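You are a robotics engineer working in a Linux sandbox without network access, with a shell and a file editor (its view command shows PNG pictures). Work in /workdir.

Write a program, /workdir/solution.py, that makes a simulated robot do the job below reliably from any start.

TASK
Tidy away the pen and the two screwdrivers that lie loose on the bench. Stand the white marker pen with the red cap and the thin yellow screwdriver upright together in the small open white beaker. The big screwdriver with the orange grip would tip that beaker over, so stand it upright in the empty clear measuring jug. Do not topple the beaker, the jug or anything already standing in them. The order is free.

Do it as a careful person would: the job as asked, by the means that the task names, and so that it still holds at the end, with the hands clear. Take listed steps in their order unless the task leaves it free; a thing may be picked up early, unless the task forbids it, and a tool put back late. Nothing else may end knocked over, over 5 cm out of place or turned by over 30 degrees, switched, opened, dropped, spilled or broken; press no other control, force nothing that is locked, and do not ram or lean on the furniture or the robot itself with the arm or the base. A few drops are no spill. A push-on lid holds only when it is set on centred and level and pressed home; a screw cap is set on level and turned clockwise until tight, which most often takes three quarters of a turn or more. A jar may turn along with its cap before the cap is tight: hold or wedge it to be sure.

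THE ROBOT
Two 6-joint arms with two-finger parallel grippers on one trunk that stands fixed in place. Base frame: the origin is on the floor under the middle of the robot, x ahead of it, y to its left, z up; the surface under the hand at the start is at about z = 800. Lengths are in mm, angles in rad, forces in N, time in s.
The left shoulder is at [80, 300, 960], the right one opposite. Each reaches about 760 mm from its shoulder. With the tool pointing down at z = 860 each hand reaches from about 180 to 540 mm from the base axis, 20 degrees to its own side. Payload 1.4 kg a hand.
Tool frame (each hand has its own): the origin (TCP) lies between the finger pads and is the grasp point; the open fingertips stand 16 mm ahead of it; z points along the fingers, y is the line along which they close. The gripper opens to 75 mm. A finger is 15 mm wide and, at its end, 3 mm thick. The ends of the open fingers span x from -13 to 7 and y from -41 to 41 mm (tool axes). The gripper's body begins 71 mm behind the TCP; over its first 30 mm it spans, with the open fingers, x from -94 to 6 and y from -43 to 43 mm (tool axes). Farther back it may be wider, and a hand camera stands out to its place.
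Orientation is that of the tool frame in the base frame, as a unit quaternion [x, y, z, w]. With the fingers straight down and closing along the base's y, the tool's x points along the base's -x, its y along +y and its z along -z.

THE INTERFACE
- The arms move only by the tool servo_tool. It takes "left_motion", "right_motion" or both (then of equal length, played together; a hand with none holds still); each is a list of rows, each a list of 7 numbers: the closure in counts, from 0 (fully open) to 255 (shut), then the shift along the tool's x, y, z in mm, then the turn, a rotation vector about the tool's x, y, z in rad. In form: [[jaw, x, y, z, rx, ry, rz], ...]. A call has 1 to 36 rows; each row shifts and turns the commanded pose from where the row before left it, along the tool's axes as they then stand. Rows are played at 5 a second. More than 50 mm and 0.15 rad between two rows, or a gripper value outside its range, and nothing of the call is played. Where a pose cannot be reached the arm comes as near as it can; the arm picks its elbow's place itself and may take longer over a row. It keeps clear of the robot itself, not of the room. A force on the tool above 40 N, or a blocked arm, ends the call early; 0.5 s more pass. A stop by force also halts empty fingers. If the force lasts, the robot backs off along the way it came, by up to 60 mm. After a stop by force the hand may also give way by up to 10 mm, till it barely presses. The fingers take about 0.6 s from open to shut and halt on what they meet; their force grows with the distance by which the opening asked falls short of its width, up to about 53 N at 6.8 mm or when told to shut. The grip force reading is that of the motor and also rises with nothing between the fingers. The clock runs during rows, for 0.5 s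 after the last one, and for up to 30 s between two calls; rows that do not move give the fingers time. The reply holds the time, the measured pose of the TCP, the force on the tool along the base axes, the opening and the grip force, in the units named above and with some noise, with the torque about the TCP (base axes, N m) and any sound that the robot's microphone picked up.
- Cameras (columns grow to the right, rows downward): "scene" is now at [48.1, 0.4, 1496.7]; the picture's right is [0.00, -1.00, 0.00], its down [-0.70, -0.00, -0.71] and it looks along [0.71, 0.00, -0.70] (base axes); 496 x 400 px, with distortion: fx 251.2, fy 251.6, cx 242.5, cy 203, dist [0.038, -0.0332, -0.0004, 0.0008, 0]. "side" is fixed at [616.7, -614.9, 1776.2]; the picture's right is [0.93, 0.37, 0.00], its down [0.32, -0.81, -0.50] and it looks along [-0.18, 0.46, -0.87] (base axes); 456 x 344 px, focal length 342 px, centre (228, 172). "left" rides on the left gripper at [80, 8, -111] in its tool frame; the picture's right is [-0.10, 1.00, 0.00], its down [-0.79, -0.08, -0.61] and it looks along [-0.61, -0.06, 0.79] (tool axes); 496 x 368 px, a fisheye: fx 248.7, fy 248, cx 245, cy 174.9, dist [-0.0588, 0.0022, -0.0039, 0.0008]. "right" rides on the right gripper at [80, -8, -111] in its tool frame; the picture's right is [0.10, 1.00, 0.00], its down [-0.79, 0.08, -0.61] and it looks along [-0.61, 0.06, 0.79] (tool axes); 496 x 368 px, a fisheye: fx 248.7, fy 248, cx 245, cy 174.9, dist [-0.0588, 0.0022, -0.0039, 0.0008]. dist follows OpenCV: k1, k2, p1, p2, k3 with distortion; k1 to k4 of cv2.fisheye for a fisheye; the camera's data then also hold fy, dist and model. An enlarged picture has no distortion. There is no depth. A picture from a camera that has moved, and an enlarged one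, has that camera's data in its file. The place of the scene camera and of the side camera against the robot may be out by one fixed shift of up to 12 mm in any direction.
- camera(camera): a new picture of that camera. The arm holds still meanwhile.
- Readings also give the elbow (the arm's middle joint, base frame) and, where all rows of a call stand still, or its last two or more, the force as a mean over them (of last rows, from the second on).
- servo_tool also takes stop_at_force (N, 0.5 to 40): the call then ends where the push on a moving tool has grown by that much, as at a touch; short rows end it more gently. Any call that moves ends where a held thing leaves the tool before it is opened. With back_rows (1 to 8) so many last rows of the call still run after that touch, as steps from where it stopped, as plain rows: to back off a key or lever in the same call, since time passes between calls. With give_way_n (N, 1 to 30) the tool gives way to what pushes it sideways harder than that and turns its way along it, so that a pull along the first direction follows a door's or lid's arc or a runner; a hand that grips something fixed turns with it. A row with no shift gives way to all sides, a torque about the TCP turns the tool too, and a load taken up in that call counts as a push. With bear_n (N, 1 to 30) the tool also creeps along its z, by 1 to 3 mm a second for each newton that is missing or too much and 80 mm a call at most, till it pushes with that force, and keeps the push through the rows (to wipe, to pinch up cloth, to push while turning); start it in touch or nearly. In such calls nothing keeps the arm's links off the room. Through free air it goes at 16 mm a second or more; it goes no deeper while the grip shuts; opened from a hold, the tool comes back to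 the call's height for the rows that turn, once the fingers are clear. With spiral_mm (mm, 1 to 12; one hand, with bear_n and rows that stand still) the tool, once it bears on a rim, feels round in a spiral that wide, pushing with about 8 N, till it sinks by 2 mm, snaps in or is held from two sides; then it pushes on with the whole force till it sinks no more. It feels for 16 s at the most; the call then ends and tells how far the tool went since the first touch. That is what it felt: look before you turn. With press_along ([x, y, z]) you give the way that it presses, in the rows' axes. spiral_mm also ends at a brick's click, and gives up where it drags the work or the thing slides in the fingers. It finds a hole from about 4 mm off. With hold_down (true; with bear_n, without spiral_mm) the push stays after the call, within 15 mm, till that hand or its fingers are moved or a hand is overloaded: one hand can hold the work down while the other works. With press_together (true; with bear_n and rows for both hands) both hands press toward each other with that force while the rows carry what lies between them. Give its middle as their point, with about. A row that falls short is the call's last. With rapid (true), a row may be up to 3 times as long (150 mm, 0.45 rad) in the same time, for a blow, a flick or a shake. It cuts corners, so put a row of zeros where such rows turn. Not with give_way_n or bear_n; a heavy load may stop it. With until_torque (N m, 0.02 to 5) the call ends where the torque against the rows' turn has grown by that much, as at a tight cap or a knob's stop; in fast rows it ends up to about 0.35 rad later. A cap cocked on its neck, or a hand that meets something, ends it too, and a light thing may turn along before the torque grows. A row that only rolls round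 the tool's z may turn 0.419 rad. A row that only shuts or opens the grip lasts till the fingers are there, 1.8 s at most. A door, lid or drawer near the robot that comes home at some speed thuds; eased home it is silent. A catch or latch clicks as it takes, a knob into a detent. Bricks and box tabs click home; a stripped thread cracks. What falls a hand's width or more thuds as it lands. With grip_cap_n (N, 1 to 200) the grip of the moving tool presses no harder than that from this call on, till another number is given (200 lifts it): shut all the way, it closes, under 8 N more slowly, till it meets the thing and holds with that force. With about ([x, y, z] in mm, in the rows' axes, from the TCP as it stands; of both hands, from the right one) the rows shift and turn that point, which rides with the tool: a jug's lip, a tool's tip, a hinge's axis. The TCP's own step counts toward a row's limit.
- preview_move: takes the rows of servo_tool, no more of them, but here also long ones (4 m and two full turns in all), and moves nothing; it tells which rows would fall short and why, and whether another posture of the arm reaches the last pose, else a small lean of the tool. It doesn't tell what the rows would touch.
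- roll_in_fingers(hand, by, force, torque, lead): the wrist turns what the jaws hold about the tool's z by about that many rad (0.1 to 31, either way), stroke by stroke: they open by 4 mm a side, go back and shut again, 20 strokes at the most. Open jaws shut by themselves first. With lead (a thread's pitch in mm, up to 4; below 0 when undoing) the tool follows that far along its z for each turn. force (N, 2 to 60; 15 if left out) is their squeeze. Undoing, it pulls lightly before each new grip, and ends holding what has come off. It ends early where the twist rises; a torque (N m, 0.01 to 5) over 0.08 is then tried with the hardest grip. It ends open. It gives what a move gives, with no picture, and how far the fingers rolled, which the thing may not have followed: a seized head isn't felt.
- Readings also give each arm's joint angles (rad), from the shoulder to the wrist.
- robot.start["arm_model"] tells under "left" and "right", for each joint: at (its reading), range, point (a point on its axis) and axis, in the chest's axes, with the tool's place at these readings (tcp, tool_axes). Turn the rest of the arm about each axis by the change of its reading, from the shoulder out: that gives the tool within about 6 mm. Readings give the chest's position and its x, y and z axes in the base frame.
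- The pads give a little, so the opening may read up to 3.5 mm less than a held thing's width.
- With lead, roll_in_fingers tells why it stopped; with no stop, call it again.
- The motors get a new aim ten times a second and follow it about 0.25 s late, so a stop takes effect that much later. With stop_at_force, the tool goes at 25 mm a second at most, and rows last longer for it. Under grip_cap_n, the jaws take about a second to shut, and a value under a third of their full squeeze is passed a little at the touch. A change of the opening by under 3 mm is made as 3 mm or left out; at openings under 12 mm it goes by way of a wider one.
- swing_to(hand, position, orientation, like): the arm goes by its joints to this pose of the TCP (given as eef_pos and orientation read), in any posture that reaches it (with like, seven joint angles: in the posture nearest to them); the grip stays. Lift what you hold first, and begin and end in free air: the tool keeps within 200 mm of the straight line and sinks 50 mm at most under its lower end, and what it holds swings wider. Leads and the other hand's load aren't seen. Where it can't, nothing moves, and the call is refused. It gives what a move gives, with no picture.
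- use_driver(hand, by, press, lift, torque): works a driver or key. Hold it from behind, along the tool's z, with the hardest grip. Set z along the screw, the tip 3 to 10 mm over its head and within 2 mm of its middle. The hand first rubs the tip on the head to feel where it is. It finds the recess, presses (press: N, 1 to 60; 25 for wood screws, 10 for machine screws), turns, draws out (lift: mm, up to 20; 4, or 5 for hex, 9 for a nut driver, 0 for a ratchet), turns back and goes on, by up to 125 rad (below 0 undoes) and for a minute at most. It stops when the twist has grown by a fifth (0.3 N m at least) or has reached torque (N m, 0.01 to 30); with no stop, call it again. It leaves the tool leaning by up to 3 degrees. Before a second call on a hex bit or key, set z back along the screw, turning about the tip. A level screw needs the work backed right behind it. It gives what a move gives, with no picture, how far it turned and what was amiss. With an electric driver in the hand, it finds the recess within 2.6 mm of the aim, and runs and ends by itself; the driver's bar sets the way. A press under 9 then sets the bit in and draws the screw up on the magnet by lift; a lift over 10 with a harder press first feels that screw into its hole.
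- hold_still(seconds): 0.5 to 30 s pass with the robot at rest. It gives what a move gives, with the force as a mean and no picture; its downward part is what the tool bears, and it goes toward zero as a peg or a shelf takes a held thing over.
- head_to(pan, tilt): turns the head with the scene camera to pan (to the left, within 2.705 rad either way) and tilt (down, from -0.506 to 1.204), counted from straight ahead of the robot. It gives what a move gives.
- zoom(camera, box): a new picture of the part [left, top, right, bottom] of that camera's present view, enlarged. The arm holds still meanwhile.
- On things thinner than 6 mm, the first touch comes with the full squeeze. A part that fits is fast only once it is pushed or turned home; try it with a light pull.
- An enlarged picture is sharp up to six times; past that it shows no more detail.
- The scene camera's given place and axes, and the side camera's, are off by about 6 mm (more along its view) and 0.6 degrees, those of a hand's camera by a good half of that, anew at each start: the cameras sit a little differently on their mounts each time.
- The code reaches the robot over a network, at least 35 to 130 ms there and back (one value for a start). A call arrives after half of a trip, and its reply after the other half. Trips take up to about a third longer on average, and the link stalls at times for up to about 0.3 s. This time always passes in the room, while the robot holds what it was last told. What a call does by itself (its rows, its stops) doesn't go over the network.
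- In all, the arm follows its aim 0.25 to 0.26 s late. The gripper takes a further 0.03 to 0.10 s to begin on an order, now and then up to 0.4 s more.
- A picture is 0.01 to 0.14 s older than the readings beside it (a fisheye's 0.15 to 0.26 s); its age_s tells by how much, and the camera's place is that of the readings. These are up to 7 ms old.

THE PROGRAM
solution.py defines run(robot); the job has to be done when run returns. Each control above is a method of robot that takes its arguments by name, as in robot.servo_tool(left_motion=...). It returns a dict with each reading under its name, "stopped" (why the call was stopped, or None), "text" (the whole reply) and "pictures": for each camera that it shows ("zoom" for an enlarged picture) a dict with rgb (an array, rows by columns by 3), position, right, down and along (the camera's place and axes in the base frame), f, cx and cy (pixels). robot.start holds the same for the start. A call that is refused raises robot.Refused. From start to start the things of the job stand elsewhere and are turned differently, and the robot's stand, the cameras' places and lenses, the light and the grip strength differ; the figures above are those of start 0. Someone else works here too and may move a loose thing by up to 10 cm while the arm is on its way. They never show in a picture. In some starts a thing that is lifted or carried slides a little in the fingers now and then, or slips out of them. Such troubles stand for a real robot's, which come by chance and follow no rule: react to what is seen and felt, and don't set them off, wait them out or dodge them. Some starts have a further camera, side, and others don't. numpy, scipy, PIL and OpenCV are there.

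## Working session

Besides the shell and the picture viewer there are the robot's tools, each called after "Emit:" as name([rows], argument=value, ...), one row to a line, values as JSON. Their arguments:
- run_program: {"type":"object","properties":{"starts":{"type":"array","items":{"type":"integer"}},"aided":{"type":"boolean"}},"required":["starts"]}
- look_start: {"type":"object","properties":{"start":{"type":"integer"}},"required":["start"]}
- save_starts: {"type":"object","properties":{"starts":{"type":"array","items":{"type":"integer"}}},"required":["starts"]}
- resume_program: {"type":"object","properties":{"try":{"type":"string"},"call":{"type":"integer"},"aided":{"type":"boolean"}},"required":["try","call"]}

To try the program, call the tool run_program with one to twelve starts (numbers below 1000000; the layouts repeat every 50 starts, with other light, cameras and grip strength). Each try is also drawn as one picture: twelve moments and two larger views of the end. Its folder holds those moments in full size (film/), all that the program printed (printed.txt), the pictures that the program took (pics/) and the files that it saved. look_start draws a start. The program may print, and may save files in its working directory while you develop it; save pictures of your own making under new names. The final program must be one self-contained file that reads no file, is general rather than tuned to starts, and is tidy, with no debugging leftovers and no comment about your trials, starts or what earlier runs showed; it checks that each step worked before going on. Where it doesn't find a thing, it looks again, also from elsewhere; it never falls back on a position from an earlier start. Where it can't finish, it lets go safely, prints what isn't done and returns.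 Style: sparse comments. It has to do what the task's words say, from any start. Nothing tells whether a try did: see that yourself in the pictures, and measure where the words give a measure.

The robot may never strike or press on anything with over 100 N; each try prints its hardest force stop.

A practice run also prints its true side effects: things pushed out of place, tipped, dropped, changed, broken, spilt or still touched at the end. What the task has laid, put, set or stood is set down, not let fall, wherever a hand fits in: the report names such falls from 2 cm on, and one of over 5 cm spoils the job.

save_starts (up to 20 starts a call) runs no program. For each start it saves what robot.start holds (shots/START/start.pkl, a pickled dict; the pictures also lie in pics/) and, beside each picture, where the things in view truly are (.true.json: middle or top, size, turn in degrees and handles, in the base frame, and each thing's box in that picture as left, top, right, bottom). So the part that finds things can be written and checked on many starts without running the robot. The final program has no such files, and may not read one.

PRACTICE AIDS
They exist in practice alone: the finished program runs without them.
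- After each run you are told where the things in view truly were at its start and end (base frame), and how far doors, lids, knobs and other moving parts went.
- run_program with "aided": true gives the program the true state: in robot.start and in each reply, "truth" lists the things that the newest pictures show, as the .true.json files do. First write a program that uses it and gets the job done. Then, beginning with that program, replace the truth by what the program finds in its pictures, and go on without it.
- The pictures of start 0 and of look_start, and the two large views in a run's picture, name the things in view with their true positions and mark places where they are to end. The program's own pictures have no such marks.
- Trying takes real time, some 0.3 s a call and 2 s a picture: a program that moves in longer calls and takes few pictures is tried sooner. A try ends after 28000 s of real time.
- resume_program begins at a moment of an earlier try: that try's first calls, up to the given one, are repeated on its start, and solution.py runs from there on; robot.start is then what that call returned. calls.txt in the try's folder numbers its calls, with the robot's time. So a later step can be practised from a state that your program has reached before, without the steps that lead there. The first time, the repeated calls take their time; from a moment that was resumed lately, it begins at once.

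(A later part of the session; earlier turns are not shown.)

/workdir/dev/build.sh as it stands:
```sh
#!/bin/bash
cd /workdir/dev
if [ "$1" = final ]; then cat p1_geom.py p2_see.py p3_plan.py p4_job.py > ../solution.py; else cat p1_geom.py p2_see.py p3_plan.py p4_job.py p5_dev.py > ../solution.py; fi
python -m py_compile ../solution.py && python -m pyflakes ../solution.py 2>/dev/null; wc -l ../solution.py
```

```bash
cd /workdir/dev; cat p1_geom.py
```

```text
"""Stand a marker pen and a thin screwdriver in a beaker, and a big screwdriver in a jug."""
from collections import Counter
from contextlib import suppress
from copy import copy
from dataclasses import dataclass, replace
from functools import cached_property
from itertools import product

import cv2
import numpy as np
from scipy import ndimage
from scipy.spatial.transform import Rotation

BENCH = 800.0
UP = np.array([0.0, 0.0, 1.0])
LEVEL = np.eye(3)[:2]
SIDE = {"left": 1.0, "right": -1.0}
OTHER = {"left": "right", "right": "left"}
rad = np.radians


class Setback(Exception):
    """A step did not work out; the job may be taken up again after a fresh look."""


def unit(v):
    v = np.asarray(v, float)
    return v / np.linalg.norm(v, axis=-1, keepdims=True)


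def level(angle):
    angle = np.asarray(angle, float)
    return np.stack([np.cos(angle), np.sin(angle), np.zeros_like(angle)], -1)


def turn(rotvec):
    return Rotation.from_rotvec(rotvec).as_matrix()


def turn_between(a, b):
    """The least rotation that takes direction a to direction b."""
    normal = np.cross(a, b)
    size = np.linalg.norm(normal)
    return turn(normal / max(size, 1e-9) * np.arctan2(size, a @ b))


def angle_between(R0, R1):
    return Rotation.from_matrix(R0.T @ R1).magnitude()


def segment_distance(points, a, b):
    t = np.clip((points - a) @ (b - a) / ((b - a) @ (b - a)), 0, 1)
    return np.linalg.norm(points - a - t[..., None] * (b - a), axis=-1)


# ---------------------------------------------------------------- the things

COLOUR_WEIGHT = {"red": 1.0, "yellow": 1.0, "orange": 1.0, "white": 0.7, "black": 0.5, "steel": 0.45, "wire": 1.2}


@dataclass(frozen=True)
class Shape:
    """A long round thing: sections of one colour, each with its outline as (distance from the tip, radius)."""
    name: str
    sections: tuple
    landmark: tuple  # the colour that is easiest to find, and how far from the tip its middle lies
    grip: float  # where it is held for standing it up, from the end that goes down
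    carry: tuple  # where it may be held for laying it elsewhere, best first
    goes_in: str
    either_end: bool = False
    turned: bool = False

    @cached_property
    def outline(self):
        return np.array([point for _, points in self.sections for point in points], float)

    @property
    def length(self):
        return self.outline[-1, 0]

    @property
    def radius(self):
        return self.outline[:, 1].max()

    def radius_at(self, s):
        return np.interp(s, *self.outline.T)

    def held_up(self):
        """Against grey things and behind a clear wall, steel shows only as a thin line."""
        return replace(self, sections=tuple(("wire" if c == "steel" else c, points) for c, points in self.sections))

    def reversed(self):
        sections = tuple((colour, tuple((self.length - s, r) for s, r in points[::-1]))
                         for colour, points in self.sections[::-1])
        return replace(self, sections=sections, landmark=(self.landmark[0], self.length - self.landmark[1]),
                       turned=not self.turned)


PEN = Shape("marker pen", (("red", ((0, 7.3), (1, 8.3), (9, 8.3))),
                           ("white", ((9, 8.5), (86.5, 8.5))),
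                           ("red", ((89, 9), (130, 9), (135, 6)))),
            landmark=("red", 112), grip=108, carry=(90, 62, 35), goes_in="beaker", either_end=True)
THIN = Shape("thin screwdriver", (("steel", ((0, 0.8), (7, 1.6), (50, 1.6))),
                                  ("yellow", ((50, 2.5), (58, 5.4), (127, 5.4), (129, 4)))),
             landmark=("yellow", 90), grip=105, carry=(88, 68, 115), goes_in="beaker")
BIG = Shape("big screwdriver", (("steel", ((0, 1.5), (6, 3), (97.5, 3))),
                                ("orange", ((97.5, 7), (100.5, 11.5), (107, 12.4), (120, 12))),
                                ("black", ((120, 12), (140, 16), (165, 16.5), (179.5, 16.5))),
                                ("orange", ((179.5, 16.5), (190, 16.2), (197, 13), (203, 5)))),
            landmark=("orange", 109), grip=172, carry=(146, 172), goes_in="jug")
SHAPES = (PEN, THIN, BIG)


@dataclass
class Rod:
    shape: Shape
    tip: np.ndarray
    axis: np.ndarray  # from the tip toward the other end

    def at(self, s):
        return self.tip + np.multiply.outer(s, self.axis)

    def moved(self, P, R=np.eye(3)):
        return Rod(self.shape, P + R @ self.tip, R @ self.axis)

    def relative_to(self, P, R):
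        return Rod(self.shape, R.T @ (self.tip - P), R.T @ self.axis)

    @property
    def pinch(self):
        """For a rod given in the tool frame: how far from its tip the fingers hold it."""
        return -self.tip[0] / self.axis[0]

    def reversed(self):
        return Rod(self.shape.reversed(), self.at(self.shape.length), -self.axis)

    def balls(self):
        s = np.linspace(2, self.shape.length - 2, 18)
        return self.at(s), self.shape.radius_at(s)

    def distance(self, points):
        s = np.clip((points - self.tip) @ self.axis, 0, self.shape.length)
        radius = np.maximum(self.shape.radius_at(s - 6), self.shape.radius_at(s + 6))
        return np.linalg.norm(points - self.at(s), axis=-1) - radius


@dataclass
class Vessel:
    name: str
    colour: str
    height: float
    foot_radius: float
    rim_radius: float
    floor: float
    wall: float
    leeway: float  # left between a rod and the rim when the rod is let go
    lean: float  # of the first rod when it is let go, in degrees: enough to make it settle on that side
    foot: np.ndarray = None
    handle: np.ndarray = None  # level direction of the handle; the spout is opposite

    @property
    def rim(self):
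        return self.foot + self.height * UP

    @property
    def depth(self):
        return self.height - self.floor

    @property
    def clear(self):
        return self.colour == "haze"

    def moved(self, by):
        return replace(self, foot=self.foot + by)

    def radius_at(self, z):
        return np.interp(z - BENCH, [0, self.height], [self.foot_radius, self.rim_radius])

    def corners(self):
        ring = self.rim_radius * level(np.arange(8) * np.pi / 4)
        return np.vstack([self.foot + ring, self.rim + ring])

    def balls(self):
        heights = np.arange(0.2, 1, 0.3) * self.height
        return self.foot + heights[:, None] * UP, self.radius_at(BENCH + heights)

    def holds(self, rod):
        return rod.axis[2] > 0.7 and self.distance(rod.tip[None])[0] < 0

    def room(self, points):
        """Distance of points from the inner wall; unlimited above the rim."""
        free = self.radius_at(points[:, 2]) - self.wall - np.hypot(*(points - self.foot)[:, :2].T)
        return free + np.maximum(points[:, 2] - self.rim[2], 0) * 2

    def reach(self, shape):
        """How far from the middle a rod's axis passes the rim when the rod all but leans on it."""
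        return self.rim_radius - self.wall - self.leeway - shape.radius_at(self.depth)

    def leaning(self, shape, tip, toward):
        return Rod(shape, tip, unit(self.rim + self.reach(shape) * toward - tip))

    def distance(self, points):
        out = np.hypot(*(points - self.foot)[:, :2].T) - self.radius_at(points[:, 2])
        over = points[:, 2] - self.rim[2]
        d = np.hypot(np.maximum(out, 0), np.maximum(over, 0)) + np.minimum(np.maximum(out, over), 0)
        if self.handle is not None:
            knee = self.rim + 94 * self.handle - 18 * UP
            for a, b in ((knee - 40 * self.handle, knee), (knee, knee - 95 * UP),
                         (self.rim - 8 * UP, self.rim - 8 * UP - 66 * self.handle)):
                d = np.minimum(d, segment_distance(points, a, b) - 9)
        return d


BEAKER = Vessel("beaker", "white", 68, 22, 24, floor=3, wall=2, leeway=2.8, lean=10.5)
JUG = Vessel("jug", "haze", 145, 49, 60, floor=11, wall=3, leeway=10, lean=11.5)


# ---------------------------------------------------------------- the arm

BASE = np.array([60.0, 300.0, 960.0])  # of the left arm; the right one is its mirror image
SHOULDER, UPPER_ARM, FOREARM, ELBOW_BEND, WRIST_LINK = 20.0, 264.0, 252.3, 0.2402, 73.9
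WRIST_TO_TCP = np.array([44.0, 0.0, 166.3])
JOINT_MIN = np.array([-2.58, -1.53, 0.5, -1.535, 0.035, -2.059])  # the elbow is kept short of straight
JOINT_MAX = np.array([3.01, 2.05, 3.05, 1.535, 3.106, 2.059])
PARKED = np.array([-1.1, 0.22, 1.43, 1.35, np.pi / 2, 0.0])
FULL_OPENING = 75.0
HAND_CAMERA = np.array([80.0, 0.0, -111.0])


def mirror(hand):
    return np.diag([1.0, SIDE[hand], 1.0])


def forward(hand, q):
    """Tool position and axes for these joint angles, and balls that cover the arm's links."""
    out, across = level(-q[0]), level(np.pi / 2 - q[0])

    def pitched(angle):
        return np.sin(angle) * out + np.cos(angle) * UP

    elbow = BASE + SHOULDER * out + UPPER_ARM * pitched(q[1])
    knuckle = elbow + FOREARM * pitched(q[1] + q[2] - ELBOW_BEND)
    link, hinge = pitched(q[1:4].sum()), pitched(q[1:4].sum() - np.pi / 2)
    wrist = knuckle + WRIST_LINK * link
    z = np.sin(q[4]) * link - np.cos(q[4]) * across
    x = np.sin(q[5]) * np.cross(z, hinge) - np.cos(q[5]) * hinge
    R, M = np.c_[x, np.cross(z, x), z], mirror(hand)
    links = np.array([wrist + 45 * hinge, knuckle + 25 * hinge, knuckle]
                     + [knuckle + t * (elbow - knuckle) for t in (0.25, 0.5, 0.75, 1)])
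    return M @ (wrist + R @ WRIST_TO_TCP), M @ R @ M, links @ M


def inverse(hand, P, R):
    """Joint angles (elbow up) for a tool pose, or None beyond the arm's length."""
    M = mirror(hand)
    R = M @ R @ M
    wrist = M @ P - R @ WRIST_TO_TCP - BASE
    heading = np.arctan2(wrist[1], wrist[0])
    out, across = level(heading), level(heading + np.pi / 2)
    x, z = R[:, 0], R[:, 2]
    pitch = np.arctan2(z @ out, z[2]) % (2 * np.pi)
    r = wrist @ out - SHOULDER - WRIST_LINK * np.sin(pitch)
    h = wrist[2] - WRIST_LINK * np.cos(pitch)
    cosine = (r * r + h * h - UPPER_ARM ** 2 - FOREARM ** 2) / (2 * UPPER_ARM * FOREARM)
    if abs(cosine) > 1:
        return None
    bend = np.arccos(cosine)
    lift = np.arctan2(r, h) - np.arctan2(FOREARM * np.sin(bend), UPPER_ARM + FOREARM * cosine)
    hinge = np.sin(pitch) * UP - np.cos(pitch) * out
    return np.array([-heading, lift, bend + ELBOW_BEND, pitch - lift - bend - ELBOW_BEND,
                     np.arccos(np.clip(-z @ across, -1, 1)), np.arctan2(x @ np.cross(z, hinge), -x @ hinge)])


def joint_margin(q):
    return -1.0 if q is None else min((q - JOINT_MIN).min(), (JOINT_MAX - q).min())


def hand_balls(hand, opening):
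    """Balls in the tool frame that cover the gripper, wider far from the TCP, where the pose is less sure."""
    outline = [(6, 16), (6, 2), (6, -15), (6, -35), (6, -55), (6, -71), (-7, 16), (-14, 8), (-22, 0), (-31, -9),
               (-41, -19), (-58, -37), (-73, -47), (-88, -57), (-98, -71), (-8, -5), (-20, -30), (-45, -60)]
    balls = [(x, side * (opening / 2 + 1.5 + thick * (16 - z)), z, 1.5)
             for x, z in outline for side in (-1, 1) for thick in (0.07, 0.36)]
    balls += [(x, y, -88, 17) for x in (-86, -60, -34, -8) for y in (-34, 0, 34)]
    balls += [(-44, 0, -130, 32), (-44, 0, -166, 38), (83, 8 * SIDE[hand], -118, 18)]
    balls += [(x, 4 * SIDE[hand], -120, 9) for x in (10, 30, 50)]
    balls = np.array(balls)
    reach = np.linalg.norm(balls[:, :3], axis=1)
    return balls[:, :3], balls[:, 3] + np.clip(0.07 * (reach - 20), 0, 10)


def arm_balls(hand, q, opening):
    P, R, links = forward(hand, q)
    centres, radii = hand_balls(hand, opening)
    return np.vstack([P + centres @ R.T, links]), np.r_[radii, np.full(len(links), 48.0)]


def tool_axes(to_tip, ahead, slant):
    """Tool axes for holding a rod: the fingers point 'ahead', slanted toward its tip, the camera on the tip's side."""
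    ahead = unit(ahead - (ahead @ to_tip) * to_tip)
    z = np.sin(slant) * to_tip + np.cos(slant) * ahead
    x = np.cos(slant) * to_tip - np.sin(slant) * ahead
    return np.c_[x, np.cross(z, x), z]


class Arm:
    """Moves one hand, and keeps track of the pose it was last told."""

    def __init__(self, robot, hand):
        self.robot, self.hand = robot, hand
        self.take_reading(robot.start)
        self.aim = self.P, self.R
        self.opening = self.width
        self.held = None  # the rod in the fingers, in the tool frame
        self.droop = 0.0  # how much lower the hand was last seen to be than it reads

    def take_reading(self, reply):
        self.P = np.array(reply[self.hand + "_eef_pos"], float)
        self.R = Rotation.from_quat(reply[self.hand + "_orientation"]).as_matrix()
        self.q = np.delete(np.array(reply[self.hand + "_joint angles"], float), 2)
        self.width = float(reply[self.hand + "_width"])

    def balls(self):
        return arm_balls(self.hand, self.q, self.width)

    def follow(self, poses):
        closure = float(np.clip(255 * (1 - self.opening / FULL_OPENING), 0, 255))
        for first in range(0, len(poses), 36):
            rows, before = [], self.aim
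            for P, R in poses[first:first + 36]:
                P0, R0 = self.aim
                rows.append([closure, *map(float, R0.T @ (P - P0)),
                             *map(float, Rotation.from_matrix(R0.T @ R).as_rotvec())])
                self.aim = P, R
            try:
                reply = self.robot.servo_tool(**{self.hand + "_motion": rows})
            except self.robot.Refused as refusal:
                self.aim = before
                raise Setback(f"a move of the {self.hand} arm was refused: {refusal}") from refusal
            self.take_reading(reply)
            if reply["stopped"] or "out of reach" in reply["text"]:
                self.aim = self.P, self.R
                raise Setback(f"the {self.hand} arm was held up: {reply['stopped'] or 'out of reach'}")

    def glide(self, pose_at, step):
        """Follows pose_at(0..1) with a soft start and end, in rows of at most about 'step' mm."""
        probe = [pose_at(t) for t in np.linspace(0, 1, 13)]
        longest = max(max(np.linalg.norm(b[0] - a[0]), 330 * angle_between(a[1], b[1]))
                      for a, b in zip(probe, probe[1:]))
        n = int(np.ceil(12 * longest * np.pi / 2 / step)) or 1
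        self.follow([pose_at((1 - np.cos(np.pi * k / n)) / 2) for k in range(1, n + 1)])

    def straight(self, P, R=None, step=25):
        P0, R0 = self.aim
        spin = np.zeros(3) if R is None else Rotation.from_matrix(R @ R0.T).as_rotvec()
        self.glide(lambda t: (P0 + t * (P - P0), turn(t * spin) @ R0), step)

    def shift(self, by, step=25):
        self.straight(self.aim[0] + by, step=step)

    def swing(self, q, step=40):
        q0 = inverse(self.hand, *self.aim)
        if q0 is None:
            self.straight(*forward(self.hand, self.q)[:2])
            q0 = self.q
        self.glide(lambda t: forward(self.hand, q0 + t * (q - q0))[:2], step)

    def can_shift(self, by):
        return joint_margin(inverse(self.hand, self.aim[0] + by, self.aim[1])) > 0

    def settle(self, P, within, goes=6):
        """The joints are soft and sticky: aims off until the reading is at P."""
        for _ in range(goes):
            error, aimed_off = P - self.P, self.aim[0] - self.P
            if np.linalg.norm(error) < within or np.linalg.norm(aimed_off) > 25 or not self.can_shift(error):
                break
            self.shift(error)

    def descend(self, P, way=UP, stop=-18):
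        """Goes down the line through P until the arm stalls or is down to 'stop'. Heights are counted from P."""
        sunk, free = [], True
        for _ in range(45):
            height, patience = self.P[2] - P[2], 2 if self.P[2] - self.aim[0][2] > 10 else 4
            if height < stop + 1.5 or (len(sunk) > patience and np.mean(sunk[-patience:]) < 1.1):
                break
            step = min(np.clip(height - 7, 4, 14) if free else 4, max(height - stop, 3))
            aside = P + height * way / way[2] - self.P
            self.shift(0.7 * free * aside - step * way / way[2], 12)
            sunk.append(height + P[2] - self.P[2])
            free = sunk[-1] > 0.5 * step
        return self.P[2] - P[2]

    def rise(self, by):
        """Goes straight up, so far or as far as the arm reaches."""
        heights = np.linspace(0, by, 9) + self.P[2] - self.aim[0][2]
        self.shift(max((h for h in heights if self.can_shift(h * UP)), default=heights[0]) * UP, 14)

    def rest(self):
        self.follow([self.aim])

    def set_opening(self, opening):
        self.opening = float(opening)
        self.follow([self.aim] * 4)

    def let_go(self, opening):
        self.set_opening(opening)
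        self.held = None

    @property
    def loaded(self):
        return self.held is not None and self.width > 4

    @property
    def parked(self):
        return np.abs(self.q - PARKED).max() < 0.15
```

```bash
cd /workdir/dev; cat p2_see.py; cat ob.sh rep.sh
```

```text
# ---------------------------------------------------------------- pictures

MAT_CHROMA = np.array([0.47, 0.15], np.float32)


def ramp(x, zero, one):
    return np.clip((x - zero) / (one - zero), 0, 1)


class Picture:
    """A picture as soft maps of the colours that matter, to be read at points in space."""

    def __init__(self, data, shift=0.0):
        self.data = data
        self.eye = np.array(data["position"], float) + shift
        self.axes = np.array([data["right"], data["down"], data["along"]], float)
        self.height, self.width = data["rgb"].shape[:2]

    @cached_property
    def maps(self):
        light = np.log(cv2.GaussianBlur(self.data["rgb"].astype(np.float32), (0, 0), 0.8) + 6)
        chroma = light[..., [0, 2]] - light[..., [1]]
        value = light.mean(2)
        mat = (np.abs(chroma - MAT_CHROMA).max(2) < 0.17) & (value > 3)
        if mat.mean() > 0.04:
            chroma -= np.median(chroma[mat], axis=0) - MAT_CHROMA
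            value -= np.median(value[mat])
        else:
            value -= np.log(55)
        red, blue = chroma[..., 0], chroma[..., 1]
        vivid = np.hypot(red, blue)
        grey = ramp(vivid, 0.36, 0.16)
        maps = {
            "mat": ramp(np.hypot(red - MAT_CHROMA[0], blue - MAT_CHROMA[1]), 0.24, 0.12),
            "red": ramp(red, 0.62, 0.98) * ramp(blue, -0.75, -0.45),
            "yellow": ramp(blue, -0.35, -0.95) * ramp(red, 0.46, 0.32) * ramp(red, -0.2, 0),
            "orange": ramp(blue, -0.02, -0.28) * ramp(red, 0.2, 0.32) * ramp(blue + red, -0.4, -0.2),
            "white": grey * ramp(value, 0.05, 0.5),
            "black": grey * ramp(value, 0.45, 0.1),
            "steel": ramp(vivid, 0.45, 0.2),
            "haze": ramp(red, 0.44, 0.3) * ramp(red, 0.02, 0.1) * ramp(np.abs(blue - 0.3 * red), 0.16, 0.08),
            "teal": ramp(red, -0.2, -0.4) * ramp(np.abs(blue), 0.25, 0.15),
            "dull": -vivid,
            "gleam": ramp(cv2.morphologyEx(value, cv2.MORPH_TOPHAT, np.ones((7, 7))), 0.02, 0.15),
        }
        maps["wire"] = np.maximum(ramp(cv2.morphologyEx(value, cv2.MORPH_BLACKHAT, np.ones((13, 13))), 0.03, 0.18),
                                  cv2.morphologyEx(maps["steel"], cv2.MORPH_TOPHAT, np.ones((13, 13))))
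        return {name: m.astype(np.float32) for name, m in maps.items()}

    def posed(self, eye, axes):
        """The same picture with its camera at another pose, or at one pose for each row of points."""
        other = copy(self)
        other.eye, other.axes, other.maps = eye, axes, self.maps
        return other

    def project(self, points):
        x, y, z = np.moveaxis((points - self.eye) @ self.axes.swapaxes(-1, -2), -1, 0)
        data, k = self.data, self.data.get("dist")
        if data.get("model") == "fisheye":
            r = np.hypot(x, y) + 1e-9
            t = np.minimum(np.arctan2(r, z), 1.4)
            scale = t * (1 + t * t * (k[0] + t * t * (k[1] + t * t * (k[2] + t * t * k[3])))) / r
        else:
            scale = 1 / np.maximum(z, 1e-3)
            if k is not None:
                r2 = np.minimum((x * x + y * y) * scale ** 2, 1.7)
                scale = scale * (1 + k[0] * r2 + k[1] * r2 * r2)
        return data["cx"] + data["f"] * x * scale, data["cy"] + data.get("fy", data["f"]) * y * scale

    def read(self, colour, points):
        """The colour's map at points (rows by columns by 3), and which of them are in view."""
        u, v = self.project(points)
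        seen = (u >= 0) & (u <= self.width - 1) & (v >= 0) & (v <= self.height - 1)
        u, v = (np.where(seen, c, 0).astype(np.float32) for c in (u, v))
        return cv2.remap(self.maps[colour], u, v, cv2.INTER_LINEAR) * seen, seen

    def contrast(self, colour, inside, outside):
        (a, seen_a), (b, seen_b) = self.read(colour, inside), self.read(colour, outside)
        return (a - b) * (seen_a & seen_b), seen_a & seen_b

    def box(self, points, pad, most=5.5):
        """A box to enlarge, at most so many times, that holds these points."""
        uv = np.array(self.project(np.asarray(points))).T
        low, high, size = uv.min(0) - pad, uv.max(0) + pad, np.array([self.width, self.height])
        span = size * np.clip(((high - low) / size).max(), 1 / most, 0.9)
        corner = np.clip((low + high - span) / 2, 0, size - span)
        return [int(c) for c in (*corner, *(corner + span))]


def climb(score, spread, rounds=8, first=1500):
    """Cross-entropy search round zero; score(offsets, slack) judges edges 'slack' mm to either side."""
    rng = np.random.default_rng(0)
    trials = rng.normal(size=(first, len(spread)))
    trials[0] = 0
    for slack in np.geomspace(3.5, 1.0, rounds):
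        merit = score(trials * spread, slack) - 0.004 * (trials ** 2).sum(1)
        elite = trials[np.argsort(-merit)[:24]]
        cover = 1.5 * np.cov(elite.T) + 1e-5 * np.eye(len(spread))
        trials = np.vstack([elite, elite[rng.integers(12, size=300)]
                            + 0.6 * rng.multivariate_normal(np.zeros(len(spread)), cover, 300)])
    return elite[:6].mean(0) * spread


def rod_evidence(picture, shape, tips, axes, slack, spans=None):
    """How well rods at these poses match a picture (up to 1), and the share of the evidence that is in view."""
    normal = unit(np.cross(axes, tips - picture.eye))
    distance = np.linalg.norm(np.cross(axes, tips - picture.eye), axis=1)[:, None]
    foot = ((picture.eye - tips) * axes).sum(1)[:, None]

    def slope(s):
        return (s - foot) / distance

    def points(s, aside):
        return tips[:, None] + (s + 0 * foot)[..., None] * axes[:, None] + aside[None, :, None] * normal[:, None]

    def used(s):
        return np.any([(a <= s) & (s <= b) for a, b in spans or [(0, shape.length)]], axis=0)

    total, in_view, whole = 0.0, 0.0, 0.0
    for k, (colour, outline) in enumerate(shape.sections):
        along, radii = np.array(outline, float).T
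        s = np.repeat(np.linspace(along[0] + 3, along[-1] - 3, int((along[-1] - along[0]) / 8) + 2), 2)
        side = np.resize([-1.0, 1.0], len(s))
        r = np.interp(s, along, radii)
        within = np.maximum(r - slack, 0)
        pairs = [(points(s + np.sqrt(r * r - within ** 2) * slope(s), side * within), points(s, side * (r + slack)),
                  used(s) * np.sqrt(along[-1] - along[0]) / len(s))]
        for end, way in ((0, -1), (-1, 1)):
            painted = 0 <= k + way < len(shape.sections) and shape.sections[k + way][1][-1 - end][1] > 0.8 * radii[end]
            if painted:
                edge = along[end] + radii[end] * slope(along[end])
            else:
                edge = way * np.max(way * along + radii * np.abs(slope(along)), axis=1, keepdims=True)
            steps = way * np.array([1, 2.5]) * slack * np.hypot(1, slope(along[end]))
            pairs.append((points(edge - steps, np.zeros(2)), points(edge + steps, np.zeros(2)),
                          used(along[end]) * np.full(2, 0.3 if colour in ("steel", "wire") else 0.8)))
        inside, outside = (np.concatenate([p[i] for p in pairs], axis=1) for i in (0, 1))
        weights = np.concatenate([p[2] for p in pairs]) * COLOUR_WEIGHT[colour]
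        contrast, seen = picture.contrast(colour, inside, outside)
        total, in_view, whole = total + contrast @ weights, in_view + seen @ weights, whole + weights.sum()
    return total / whole, in_view / whole


def fit_rod(pictures, guess, pivot, shifts, turns, spans=None, penalty=None):
    """Fits a rod near a guess. Shifts and turns about its pivot are vectors, as long as the doubt along them."""
    shifts, turns = np.reshape(shifts, (-1, 3)), np.reshape(turns, (-1, 3))

    def poses(offsets):
        axes = Rotation.from_rotvec(offsets[:, len(shifts):] @ turns).apply(guess.axis)
        return guess.at(pivot) + offsets[:, :len(shifts)] @ shifts - pivot * axes, axes

    def score(offsets, slack):
        tips, axes = poses(offsets)
        merit = sum(rod_evidence(picture, guess.shape, tips, axes, slack, spans)[0] for picture in pictures)
        return merit - penalty(tips, axes) if penalty else merit

    tips, axes = poses(climb(score, np.ones(len(shifts) + len(turns)))[None])
    evidence, in_view = np.mean([rod_evidence(p, guess.shape, tips, axes, 2.2, spans) for p in pictures], axis=0)
    return Rod(guess.shape, tips[0], axes[0]), evidence[0] / max(in_view[0], 0.5)


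def fit_lying(picture, guess, doubt):
    """A hand's camera is near enough to tell the rod's height as well."""
    shifts = np.diag([doubt, doubt, 9.0]) if picture.data.get("model") == "fisheye" else doubt * LEVEL
    return fit_rod([picture], guess, 0.6 * guess.shape.length, shifts, rad(doubt / 2) * UP)


def best_fit(fits):
    return max(fits, key=lambda fit: fit[1], default=(None, 0.0))


def fit_either_way(picture, guess, doubt):
    flipped = Rod(guess.shape, guess.at(2 * guess.shape.landmark[1]), -guess.axis)
    return best_fit(fit_lying(picture, rod, doubt) for rod in (guess, flipped))


def fit_standing(pictures, guess, vessel):
    shape = guess.shape
    s = np.array([2.0, vessel.depth - 2])

    def through_wall(tips, axes):
        room = vessel.room((tips[:, None] + s[:, None] * axes[:, None]).reshape(-1, 3)).reshape(-1, 2)
        return 0.02 * np.maximum(shape.radius_at(s) - room - vessel.wall, 0).sum(1)

    seen_from = 0 if vessel.clear else vessel.height
    upright = Rod(shape, vessel.foot + vessel.floor * UP, UP)
    return best_fit(fit_rod(pictures, rod, 0, doubt * vessel.foot_radius * LEVEL, rad(lean) * LEVEL,
                            [(seen_from, shape.length)], through_wall)
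                    for rod, doubt, lean in ((guess, 0.2, 9), (upright, 0.5, 20)))


def fit_held(pictures, guess, pinch, vessel, doubt):
    """Fits a rod that is held over or in a vessel, leaving out what the fingers and the vessel hide."""
    shape, hidden = guess.shape, 0 if vessel.clear else vessel.rim[2] - guess.tip[2]
    shifts = doubt * (np.eye(3) if len(pictures) > 1 else LEVEL)
    turns = rad(doubt / 3) * LEVEL * (hidden < 10)
    rod, quality = fit_rod(pictures, replace(guess, shape=shape.held_up() if vessel.clear else shape), pinch,
                           shifts, turns, [(hidden, pinch - 14), (pinch + 10, shape.length)])
    return replace(rod, shape=shape), quality


def bench_grid(step):
    x, y = np.meshgrid(np.arange(200, 900, step), np.arange(-800, 800, step), indexing="ij")
    return np.stack([x, y, np.full(x.shape, BENCH)], -1).astype(float)


def distinct_best(merit, places, count):
    """Indices of the highest merits that lie well apart."""
    chosen = []
    for i in np.argsort(-merit)[:2000]:
        if merit[i] > 0.15 and all(np.linalg.norm(places[i] - places[j]) > 50 for j in chosen):
            chosen.append(i)
            if len(chosen) == count:
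                break
    return chosen


def search_rod(picture, shape):
    """Likely places of a rod lying on the bench, with their quality."""
    colour, middle = shape.landmark
    grid = bench_grid(4.0) + shape.radius * UP
    hue = picture.read(colour, grid)[0]
    mat = ndimage.uniform_filter(picture.read("mat", grid)[0], 17)
    depth = ndimage.distance_transform_edt(hue > 0.5)
    likely = (depth > 0) & (depth >= ndimage.maximum_filter(depth, 3)) & (depth * 4 < shape.radius + 8)
    places = grid[likely][np.argsort(-mat[likely])[:500]]
    if not len(places):
        return []
    axes = np.tile(level(rad(np.arange(0, 360, 7.5))), (len(places), 1))
    places = np.repeat(places, 48, axis=0)
    merit = rod_evidence(picture, shape, places - middle * axes, axes, 3.5)[0]
    return [fit_either_way(picture, Rod(shape, places[i] - middle * axes[i], axes[i]), 7)
            for i in distinct_best(merit, places, 3)]


def vessel_evidence(picture, vessel, feet, slack):
    """How well the outline of a vessel standing at these places matches a picture (up to 1)."""
    slack = slack * vessel.rim_radius / 24
    rays = feet[:, None] - picture.eye
    far = np.arctan2(rays[..., 1], rays[..., 0])
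    angle = np.r_[np.linspace(-1.4, 1.4, 12), np.pi + np.linspace(-1.4, 1.4, 14), np.repeat([-1, 1], 8) * np.pi / 2]
    height = np.r_[np.ones(12), np.zeros(14), np.tile(np.linspace(0.1, 0.9, 8), 2)] * vessel.height
    radius = vessel.radius_at(BENCH + height)[:, None]
    centres, outward = feet[:, None] + height[:, None] * UP, level(far + angle)
    inside, outside = centres + (radius - slack) * outward, centres + (radius + slack) * outward
    return picture.contrast(vessel.colour, inside, outside)[0].mean(1)


def rim_evidence(picture, vessel, feet, slack):
    """How well the bright line of a clear vessel's rim matches a picture."""
    centres, outward = feet[:, None] + vessel.height * UP, level(rad(np.arange(0, 360, 8)))
    on, outside = (centres + (vessel.rim_radius + by) * outward for by in (-1, 2.5 * slack + 2))
    return picture.contrast("gleam", on, outside)[0].mean(1)


def vessel_merit(picture, vessel, feet, slack):
    merit = vessel_evidence(picture, vessel, feet, slack)
    return merit + 1.5 * rim_evidence(picture, vessel, feet, slack) if vessel.clear else merit


def fit_vessel(picture, guess, doubt=8.0):
    def feet(offsets):
        return guess.foot + offsets @ LEVEL

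    offset = climb(lambda offsets, slack: vessel_merit(picture, guess, feet(offsets), slack), np.full(2, doubt))
    return replace(guess, foot=feet(offset)), vessel_evidence(picture, guess, feet(offset[None]), 2.5)[0]


def aim_camera(picture, vessel):
    """Refits the pose of a hand's camera, so that the picture shows a vessel where it is known to be."""
    def posed(offsets):
        eye = picture.eye + offsets[..., 3:] * unit(vessel.rim - picture.eye)
        axes = picture.axes @ Rotation.from_rotvec(offsets[..., :3]).as_matrix()
        return picture.posed(eye[:, None] if offsets.ndim > 1 else eye, axes)

    def score(offsets, slack):
        return vessel_merit(posed(offsets), vessel, np.tile(vessel.foot, (len(offsets), 1)), slack)

    aimed = posed(climb(score, np.r_[np.full(3, rad(3)), 8], first=4000))
    return aimed, vessel_evidence(aimed, vessel, vessel.foot[None], 2.5)[0]


def search_vessel(picture, kind):
    """Likely places of a vessel, with their quality."""
    grid = bench_grid(4.0)
    filled = np.all([picture.read(kind.colour, grid + t * kind.height * UP)[0] > 0.3 for t in (0, 0.15)], axis=0)
    places = grid[filled][:30000]
    if not len(places):
        return []
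    merit = vessel_evidence(picture, kind, places, 4.0)
    return [fit_vessel(picture, replace(kind, foot=places[i]), 4) for i in distinct_best(merit, places, 3)]


def find_handle(picture, jug):
    """The direction in which a clear bar dulls what lies behind it."""
    ways = level(rad(np.arange(0, 360, 3)))
    path = np.array([(93, h) for h in range(40, 125, 7)] + [(r, 130) for r in (68, 75, 82)], float)
    bar = jug.foot + path[:, :1] * ways[:, None] + path[:, 1:] * UP
    along = np.where(path[:, 1:] < 130, UP, ways[:, None])
    aside = 13 * unit(np.cross(along, bar - picture.eye))
    duller = np.minimum(*[picture.contrast("dull", bar, bar + side * aside)[0] for side in (-1, 1)])
    return ways[np.argmax(np.clip(duller, -0.03, 0.1).mean(1))]


class BenchMap:
    """Where the bench is, where it is bare, and where unknown things stand on it."""
    STEP = 4.0

    def __init__(self, pictures, things):
        grid = bench_grid(self.STEP)
        self.origin = grid[0, 0]
        mat, haze, teal = (np.max([p.read(c, grid)[0] for p in pictures], axis=0) > 0.5
                           for c in ("mat", "haze", "teal"))
        rays = (pictures[0].eye - grid) / (pictures[0].eye[2] - BENCH)
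        known = np.zeros_like(mat)
        for thing in things:
            for height in range(0, 150, 12):
                known |= thing.distance((grid + height * rays).reshape(-1, 3)).reshape(mat.shape) < 10
        wide = ndimage.binary_opening(mat, iterations=5)
        top = np.zeros(mat.shape, np.uint8)
        if wide.any():
            cv2.fillConvexPoly(top, cv2.convexHull(np.argwhere(wide)[:, ::-1].astype(np.int32)), 1)
        top, inner = top > 0, ndimage.binary_erosion(top, iterations=4)
        bare = ~ndimage.binary_opening(~(mat | haze | known)) & top
        flat = ndimage.binary_closing(teal | bare, iterations=2) | bare
        self.to_anything = self.STEP * ndimage.distance_transform_edt(bare)
        self.to_clutter = self.STEP * ndimage.distance_transform_edt(flat | ~inner)

    def look_up(self, field, points):
        index = np.rint((points - self.origin)[:, :2] / self.STEP).astype(int)
        return field[tuple(np.clip(index, 0, np.array(field.shape) - 1).T)]


class View:
    """A camera that stays put: its whole picture, and fresh enlargements of it."""

    def __init__(self, robot, camera, shift=0.0):
        self.robot, self.camera, self.shift = robot, camera, shift
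        self.data = robot.camera(camera=camera)["pictures"][camera]

    @property
    def whole(self):
        return Picture(self.data, self.shift)

    def enlarged(self, box):
        return Picture(self.robot.zoom(camera=self.camera, box=box)["pictures"]["zoom"], self.shift)

    def close_up(self, points, pad=12):
        return self.enlarged(self.whole.box(points, pad))

    def tiles(self):
        if self.camera != "scene":
            return [self.whole]
        size = np.tile(self.data["rgb"].shape[1::-1], 2)
        return [self.enlarged([int(c) for c in size * (left, 0.24, left + 0.435, 0.675)]) for left in (0.1, 0.465)]
#!/bin/bash
# ob.sh 017_start9 [from] [to]: log without survey fits
grep -vE "find_vessel|find_lying|fit_standing|withdraw|PRINT" /workdir/runs/$1/out.txt | sed -e 's/  */ /g' -e 's/screwdriver//g' -e 's/dtip \[[^]]*\]//' | sed -n "${2:-1},${3:-400}p" | cut -c1-${4:-190}
#!/bin/bash
# brief report of dev logs: rep.sh 009
for d in /workdir/runs/$1*; do echo "== $d"; grep -E "SETBACK|CRASH|Error|STOP|choose_grasp|bring_over|steer|descend|PRINT|^  File" $d/out.txt | cut -c1-${2:-170}; done
```

```bash
cd /workdir/dev; mkdir -p bak4; cp p1_geom.py p2_see.py p3_plan.py p4_job.py p5_dev.py bak4/; ./build.sh
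```

```text
1692 ../solution.py
```

Emit:
run_program(starts=[34,36,37,84,86,87], aided=true)

```text
start 34: the program ran to its end; ended at 497 s after 442 calls; force stops 0; side effects: none; picture: runs/024_start34/film.png
truly, at the start (base frame, mm): marker pen middle [589.0, 222.0, 809.0], turned 123.0 degrees; concentrate beaker middle [487.0, 0.0, 834.0], turned -84.0 degrees; precision driver middle [488.0, 221.0, 805.0], turned 115.0 degrees; cross screwdriver middle [529.0, -495.0, 815.0], turned -145.0 degrees; measuring jug middle [557.0, -223.0, 872.0], turned -84.0 degrees; probe lead middle [672.0, -245.0, 815.0]; meter probe middle [672.0, -388.0, 805.0], turned -90.0 degrees; servo motor middle [695.0, 335.0, 813.0], turned -55.0 degrees; meter probe middle [702.0, -388.0, 805.0], turned -90.0 degrees; multimeter dial middle [727.0, -250.0, 839.0], turned to 0.0 degrees (shut 0.0, open 120.0); vice screw middle [720.0, 401.0, 822.0], turned to 0.0 degrees (shut 0.0, open 1800.0); multimeter middle [739.0, -250.0, 820.0], turned -90.0 degrees; probe lead middle [743.0, -349.0, 809.0]; vice jaw middle [720.0, 443.0, 826.0], slid to 0.0 (shut 0.0, open 30.0); board vice middle [720.0, 470.0, 820.0], turned -90.0 degrees; relay middle [765.0, 335.0, 809.0], turned -80.0 degrees
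truly, at the end (base frame, mm): marker pen middle [486.0, -16.0, 871.0], turned -133.0 degrees; concentrate beaker middle [493.0, -5.0, 834.0], turned -84.0 degrees; precision driver middle [505.0, -2.0, 863.0], turned 166.0 degrees; cross screwdriver middle [585.0, -208.0, 906.0], turned -177.0 degrees; measuring jug middle [557.0, -223.0, 872.0], turned -83.0 degrees; screen cloth middle [527.0, 803.0, 801.0], its own corners [[411.0, 912.0, 801.0], [417.0, 694.0, 802.0], [637.0, 699.0, 801.0], [631.0, 917.0, 801.0]], 100% lying open
truly, parts that move: multimeter dial turns from 0 (shut) to 120 (open) degrees: 0 at the start, 0 to 0 on the way, 0 at the end; vice screw turns from 0 (shut) to 1800 (open) degrees: 0 at the start, 0 to 0 on the way, 0 at the end; vice jaw slides from 0 (shut) to 30 (open) mm: 0 at the start, 0 to 0 on the way, 0 at the end; test motor disc turns from 0 (shut) to 360 (open) degrees: -0 at the start, -0 to -0 on the way, -0 at the end; left robot wheel turns from 0 (shut) to 360 (open) degrees: -0 at the start, -0 to -0 on the way, -0 at the end; robot power switch slides from 0 (shut) to 8 (open) mm: -0 at the start, -0 to -0 on the way, -0 at the end
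Setback: the marker pen is not where it was.
Done: the pen and the thin screwdriver stand in the beaker, the big screwdriver in the jug.

start 36: the program ran to its end; ended at 492 s after 447 calls; force stops 0; side effects: none; picture: runs/024_start36/film.png
truly, at the start (base frame, mm): marker pen middle [588.0, 250.0, 809.0], turned 98.0 degrees; concentrate beaker middle [586.0, 15.0, 834.0], turned 168.0 degrees; precision driver middle [478.0, 205.0, 805.0], turned -47.0 degrees; cross screwdriver middle [547.0, -494.0, 815.0], turned -62.0 degrees; measuring jug middle [501.0, -123.0, 872.0], turned -160.0 degrees; probe lead middle [672.0, -245.0, 815.0]; meter probe middle [672.0, -388.0, 805.0], turned -90.0 degrees; servo motor middle [695.0, 335.0, 813.0], turned -55.0 degrees; meter probe middle [702.0, -388.0, 805.0], turned -90.0 degrees; multimeter dial middle [727.0, -250.0, 839.0], turned to 0.0 degrees (shut 0.0, open 120.0); vice screw middle [720.0, 401.0, 822.0], turned to 0.0 degrees (shut 0.0, open 1800.0); multimeter middle [739.0, -250.0, 820.0], turned -90.0 degrees; vice jaw middle [720.0, 443.0, 826.0], slid to 0.0 (shut 0.0, open 30.0); probe lead middle [743.0, -349.0, 809.0]; board vice middle [720.0, 470.0, 820.0], turned -90.0 degrees; relay middle [765.0, 335.0, 809.0], turned -80.0 degrees
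truly, at the end (base frame, mm): marker pen middle [585.0, 1.0, 871.0], turned -110.0 degrees; concentrate beaker middle [586.0, 15.0, 834.0], turned 168.0 degrees; precision driver middle [574.0, 12.0, 863.0], turned 35.0 degrees; cross screwdriver middle [536.0, -138.0, 904.0], turned 119.0 degrees; measuring jug middle [501.0, -123.0, 872.0], turned -160.0 degrees; screen cloth middle [527.0, 803.0, 801.0], its own corners [[411.0, 912.0, 801.0], [417.0, 694.0, 802.0], [637.0, 699.0, 801.0], [631.0, 917.0, 801.0]], 100% lying open
truly, parts that move: multimeter dial turns from 0 (shut) to 120 (open) degrees: 0 at the start, 0 to 0 on the way, 0 at the end; vice screw turns from 0 (shut) to 1800 (open) degrees: 0 at the start, 0 to 0 on the way, 0 at the end; vice jaw slides from 0 (shut) to 30 (open) mm: 0 at the start, 0 to 0 on the way, 0 at the end; left robot wheel turns from 0 (shut) to 360 (open) degrees: -0 at the start, -0 to -0 on the way, -0 at the end; robot power switch slides from 0 (shut) to 8 (open) mm: -0 at the start, -0 to -0 on the way, -0 at the end
Done: the pen and the thin screwdriver stand in the beaker, the big screwdriver in the jug.

start 37: the program ran to its end; ended at 597 s after 497 calls; force stops 0; side effects: none; picture: runs/024_start37/film.png
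truly, at the start (base frame, mm): marker pen middle [599.0, 190.0, 809.0], turned -17.0 degrees; concentrate beaker middle [627.0, 100.0, 834.0], turned 115.0 degrees; precision driver middle [576.0, 335.0, 805.0], turned 73.0 degrees; cross screwdriver middle [528.0, -251.0, 815.0], turned -175.0 degrees; measuring jug middle [554.0, -62.0, 872.0], turned -5.0 degrees; meter probe middle [672.0, -338.0, 805.0], turned -90.0 degrees; probe lead middle [672.0, -195.0, 815.0]; meter probe middle [702.0, -338.0, 805.0], turned -90.0 degrees; servo motor middle [695.0, 385.0, 813.0], turned -55.0 degrees; multimeter dial middle [727.0, -200.0, 839.0], turned to 0.0 degrees (shut 0.0, open 120.0); probe lead middle [743.0, -299.0, 809.0]; vice screw middle [720.0, 451.0, 822.0], turned to 0.0 degrees (shut 0.0, open 1800.0); lithium cell middle [730.0, -430.0, 812.0], turned -90.0 degrees; multimeter middle [739.0, -200.0, 820.0], turned -90.0 degrees; lithium cell middle [730.0, -464.0, 812.0], turned -90.0 degrees; cell tray middle [730.0, -465.0, 805.0], turned -90.0 degrees
truly, at the end (base frame, mm): marker pen middle [599.0, 190.0, 809.0], turned -17.0 degrees; concentrate beaker middle [627.0, 100.0, 834.0], turned 115.0 degrees; precision driver middle [576.0, 335.0, 805.0], turned 73.0 degrees; cross screwdriver middle [566.0, -49.0, 906.0], turned -142.0 degrees; measuring jug middle [554.0, -62.0, 872.0], turned -5.0 degrees
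truly, parts that move: multimeter dial turns from 0 (shut) to 120 (open) degrees: 0 at the start, 0 to 0 on the way, 0 at the end; vice screw turns from 0 (shut) to 1800 (open) degrees: 0 at the start, 0 to 0 on the way, 0 at the end; left robot wheel turns from 0 (shut) to 360 (open) degrees: -0 at the start, -0 to -0 on the way, -0 at the end; test motor disc turns from 0 (shut) to 360 (open) degrees: -0 at the start, -0 to -0 on the way, -0 at the end
Setback: the marker pen is not between the fingers.
Setback: the marker pen is not between the fingers.
Setback: the right arm was held up: stopped in row 7 (right hand): the held thing left the tool; the commanded pose is now the measured one.
Setback: the big screwdriver is not where it was.
Setback: the marker pen is not between the fingers.
Setback: the marker pen is not between the fingers.
Setback: the marker pen is not between the fingers.
Setback: the marker pen is not between the fingers.
Not done: the marker pen is not seen standing in the beaker.
Not done: the thin screwdriver is not seen standing in the beaker.

start 84: the program ran to its end; ended at 432 s after 416 calls; force stops 0; side effects: none; picture: runs/024_start84/film.png
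truly, at the start (base frame, mm): marker pen middle [589.0, 222.0, 809.0], turned 123.0 degrees; concentrate beaker middle [487.0, 0.0, 834.0], turned -84.0 degrees; precision driver middle [488.0, 221.0, 805.0], turned 115.0 degrees; cross screwdriver middle [529.0, -495.0, 815.0], turned -145.0 degrees; measuring jug middle [557.0, -223.0, 872.0], turned -84.0 degrees; probe lead middle [672.0, -245.0, 815.0]; meter probe middle [672.0, -388.0, 805.0], turned -90.0 degrees; servo motor middle [695.0, 335.0, 813.0], turned -55.0 degrees; meter probe middle [702.0, -388.0, 805.0], turned -90.0 degrees; multimeter dial middle [727.0, -250.0, 839.0], turned to 0.0 degrees (shut 0.0, open 120.0); vice screw middle [720.0, 401.0, 822.0], turned to 0.0 degrees (shut 0.0, open 1800.0); multimeter middle [739.0, -250.0, 820.0], turned -90.0 degrees; probe lead middle [743.0, -349.0, 809.0]; vice jaw middle [720.0, 443.0, 826.0], slid to 0.0 (shut 0.0, open 30.0); board vice middle [720.0, 470.0, 820.0], turned -90.0 degrees; relay middle [765.0, 335.0, 809.0], turned -80.0 degrees
truly, at the end (base frame, mm): marker pen middle [486.0, -15.0, 871.0], turned -128.0 degrees; concentrate beaker middle [491.0, -1.0, 834.0], turned -85.0 degrees; precision driver middle [501.0, 5.0, 863.0], turned -167.0 degrees; cross screwdriver middle [583.0, -198.0, 905.0], turned -131.0 degrees; measuring jug middle [557.0, -223.0, 872.0], turned -84.0 degrees; screen cloth middle [527.0, 803.0, 801.0], its own corners [[411.0, 912.0, 801.0], [417.0, 694.0, 802.0], [637.0, 699.0, 801.0], [631.0, 917.0, 801.0]], 100% lying open
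truly, parts that move: multimeter dial turns from 0 (shut) to 120 (open) degrees: 0 at the start, 0 to 0 on the way, 0 at the end; vice screw turns from 0 (shut) to 1800 (open) degrees: 0 at the start, 0 to 0 on the way, 0 at the end; vice jaw slides from 0 (shut) to 30 (open) mm: 0 at the start, 0 to 0 on the way, 0 at the end; test motor disc turns from 0 (shut) to 360 (open) degrees: -0 at the start, -0 to -0 on the way, -0 at the end; left robot wheel turns from 0 (shut) to 360 (open) degrees: -0 at the start, -0 to -0 on the way, -0 at the end; robot power switch slides from 0 (shut) to 8 (open) mm: -0 at the start, -0 to -0 on the way, -0 at the end
Done: the pen and the thin screwdriver stand in the beaker, the big screwdriver in the jug.

start 86: the program ran to its end; ended at 450 s after 408 calls; force stops 0; side effects: none; picture: runs/024_start86/film.png
truly, at the start (base frame, mm): marker pen middle [588.0, 250.0, 809.0], turned 98.0 degrees; concentrate beaker middle [586.0, 15.0, 834.0], turned 168.0 degrees; precision driver middle [478.0, 205.0, 805.0], turned -47.0 degrees; cross screwdriver middle [547.0, -494.0, 815.0], turned -62.0 degrees; measuring jug middle [501.0, -123.0, 872.0], turned -160.0 degrees; probe lead middle [672.0, -245.0, 815.0]; meter probe middle [672.0, -388.0, 805.0], turned -90.0 degrees; servo motor middle [695.0, 335.0, 813.0], turned -55.0 degrees; meter probe middle [702.0, -388.0, 805.0], turned -90.0 degrees; multimeter dial middle [727.0, -250.0, 839.0], turned to 0.0 degrees (shut 0.0, open 120.0); vice screw middle [720.0, 401.0, 822.0], turned to 0.0 degrees (shut 0.0, open 1800.0); multimeter middle [739.0, -250.0, 820.0], turned -90.0 degrees; probe lead middle [743.0, -349.0, 809.0]; vice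 jaw middle [720.0, 443.0, 826.0], slid to 0.0 (shut 0.0, open 30.0); board vice middle [720.0, 470.0, 820.0], turned -90.0 degrees; relay middle [765.0, 335.0, 809.0], turned -80.0 degrees
truly, at the end (base frame, mm): marker pen middle [585.0, 1.0, 872.0], turned -80.0 degrees; concentrate beaker middle [587.0, 14.0, 834.0], turned 168.0 degrees; precision driver middle [577.0, 21.0, 863.0], turned -19.0 degrees; cross screwdriver middle [514.0, -128.0, 891.0], turned 43.0 degrees; measuring jug middle [501.0, -123.0, 872.0], turned -160.0 degrees; screen cloth middle [527.0, 803.0, 801.0], its own corners [[411.0, 912.0, 801.0], [417.0, 694.0, 802.0], [637.0, 699.0, 801.0], [631.0, 917.0, 801.0]], 100% lying open
truly, parts that move: multimeter dial turns from 0 (shut) to 120 (open) degrees: 0 at the start, 0 to 0 on the way, 0 at the end; vice screw turns from 0 (shut) to 1800 (open) degrees: 0 at the start, 0 to 0 on the way, 0 at the end; vice jaw slides from 0 (shut) to 30 (open) mm: 0 at the start, 0 to 0 on the way, 0 at the end; left robot wheel turns from 0 (shut) to 360 (open) degrees: -0 at the start, -0 to -0 on the way, -0 at the end; robot power switch slides from 0 (shut) to 8 (open) mm: -0 at the start, -0 to -0 on the way, -0 at the end
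Done: the pen and the thin screwdriver stand in the beaker, the big screwdriver in the jug.

start 87: the program ran to its end; ended at 429 s after 359 calls; force stops 0; side effects: none; picture: runs/024_start87/film.png
truly, at the start (base frame, mm): marker pen middle [599.0, 190.0, 809.0], turned -17.0 degrees; concentrate beaker middle [627.0, 100.0, 834.0], turned 115.0 degrees; precision driver middle [576.0, 335.0, 805.0], turned 73.0 degrees; cross screwdriver middle [528.0, -251.0, 815.0], turned -175.0 degrees; measuring jug middle [554.0, -62.0, 872.0], turned -5.0 degrees; meter probe middle [672.0, -338.0, 805.0], turned -90.0 degrees; probe lead middle [672.0, -195.0, 815.0]; servo motor middle [695.0, 385.0, 813.0], turned -55.0 degrees; meter probe middle [702.0, -338.0, 805.0], turned -90.0 degrees; multimeter dial middle [727.0, -200.0, 839.0], turned to 0.0 degrees (shut 0.0, open 120.0); probe lead middle [743.0, -299.0, 809.0]; vice screw middle [720.0, 451.0, 822.0], turned to 0.0 degrees (shut 0.0, open 1800.0); multimeter middle [739.0, -200.0, 820.0], turned -90.0 degrees; lithium cell middle [730.0, -430.0, 812.0], turned -90.0 degrees; vice jaw middle [720.0, 493.0, 826.0], slid to 0.0 (shut 0.0, open 30.0); lithium cell middle [730.0, -464.0, 812.0], turned -90.0 degrees
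truly, at the end (base frame, mm): marker pen middle [599.0, 190.0, 809.0], turned -17.0 degrees; concentrate beaker middle [627.0, 100.0, 834.0], turned 115.0 degrees; precision driver middle [576.0, 335.0, 805.0], turned 73.0 degrees; cross screwdriver middle [570.0, -60.0, 906.0], turned -173.0 degrees; measuring jug middle [554.0, -62.0, 872.0], turned -5.0 degrees
truly, parts that move: multimeter dial turns from 0 (shut) to 120 (open) degrees: 0 at the start, 0 to 0 on the way, 0 at the end; vice screw turns from 0 (shut) to 1800 (open) degrees: 0 at the start, 0 to 0 on the way, 0 at the end; vice jaw slides from 0 (shut) to 30 (open) mm: 0 at the start, 0 to 0 on the way, 0 at the end; left robot wheel turns from 0 (shut) to 360 (open) degrees: -0 at the start, -0 to -0 on the way, -0 at the end; test motor disc turns from 0 (shut) to 360 (open) degrees: -0 at the start, -0 to -0 on the way, -0 at the end
Setback: the marker pen is not between the fingers.
Setback: the marker pen is not between the fingers.
Setback: the marker pen is not between the fingers.
Setback: the marker pen is not between the fingers.
Setback: the marker pen is not between the fingers.
Setback: the marker pen is not between the fingers.
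Not done: the marker pen is not seen standing in the beaker.
Not done: the thin screwdriver is not seen standing in the beaker.
```

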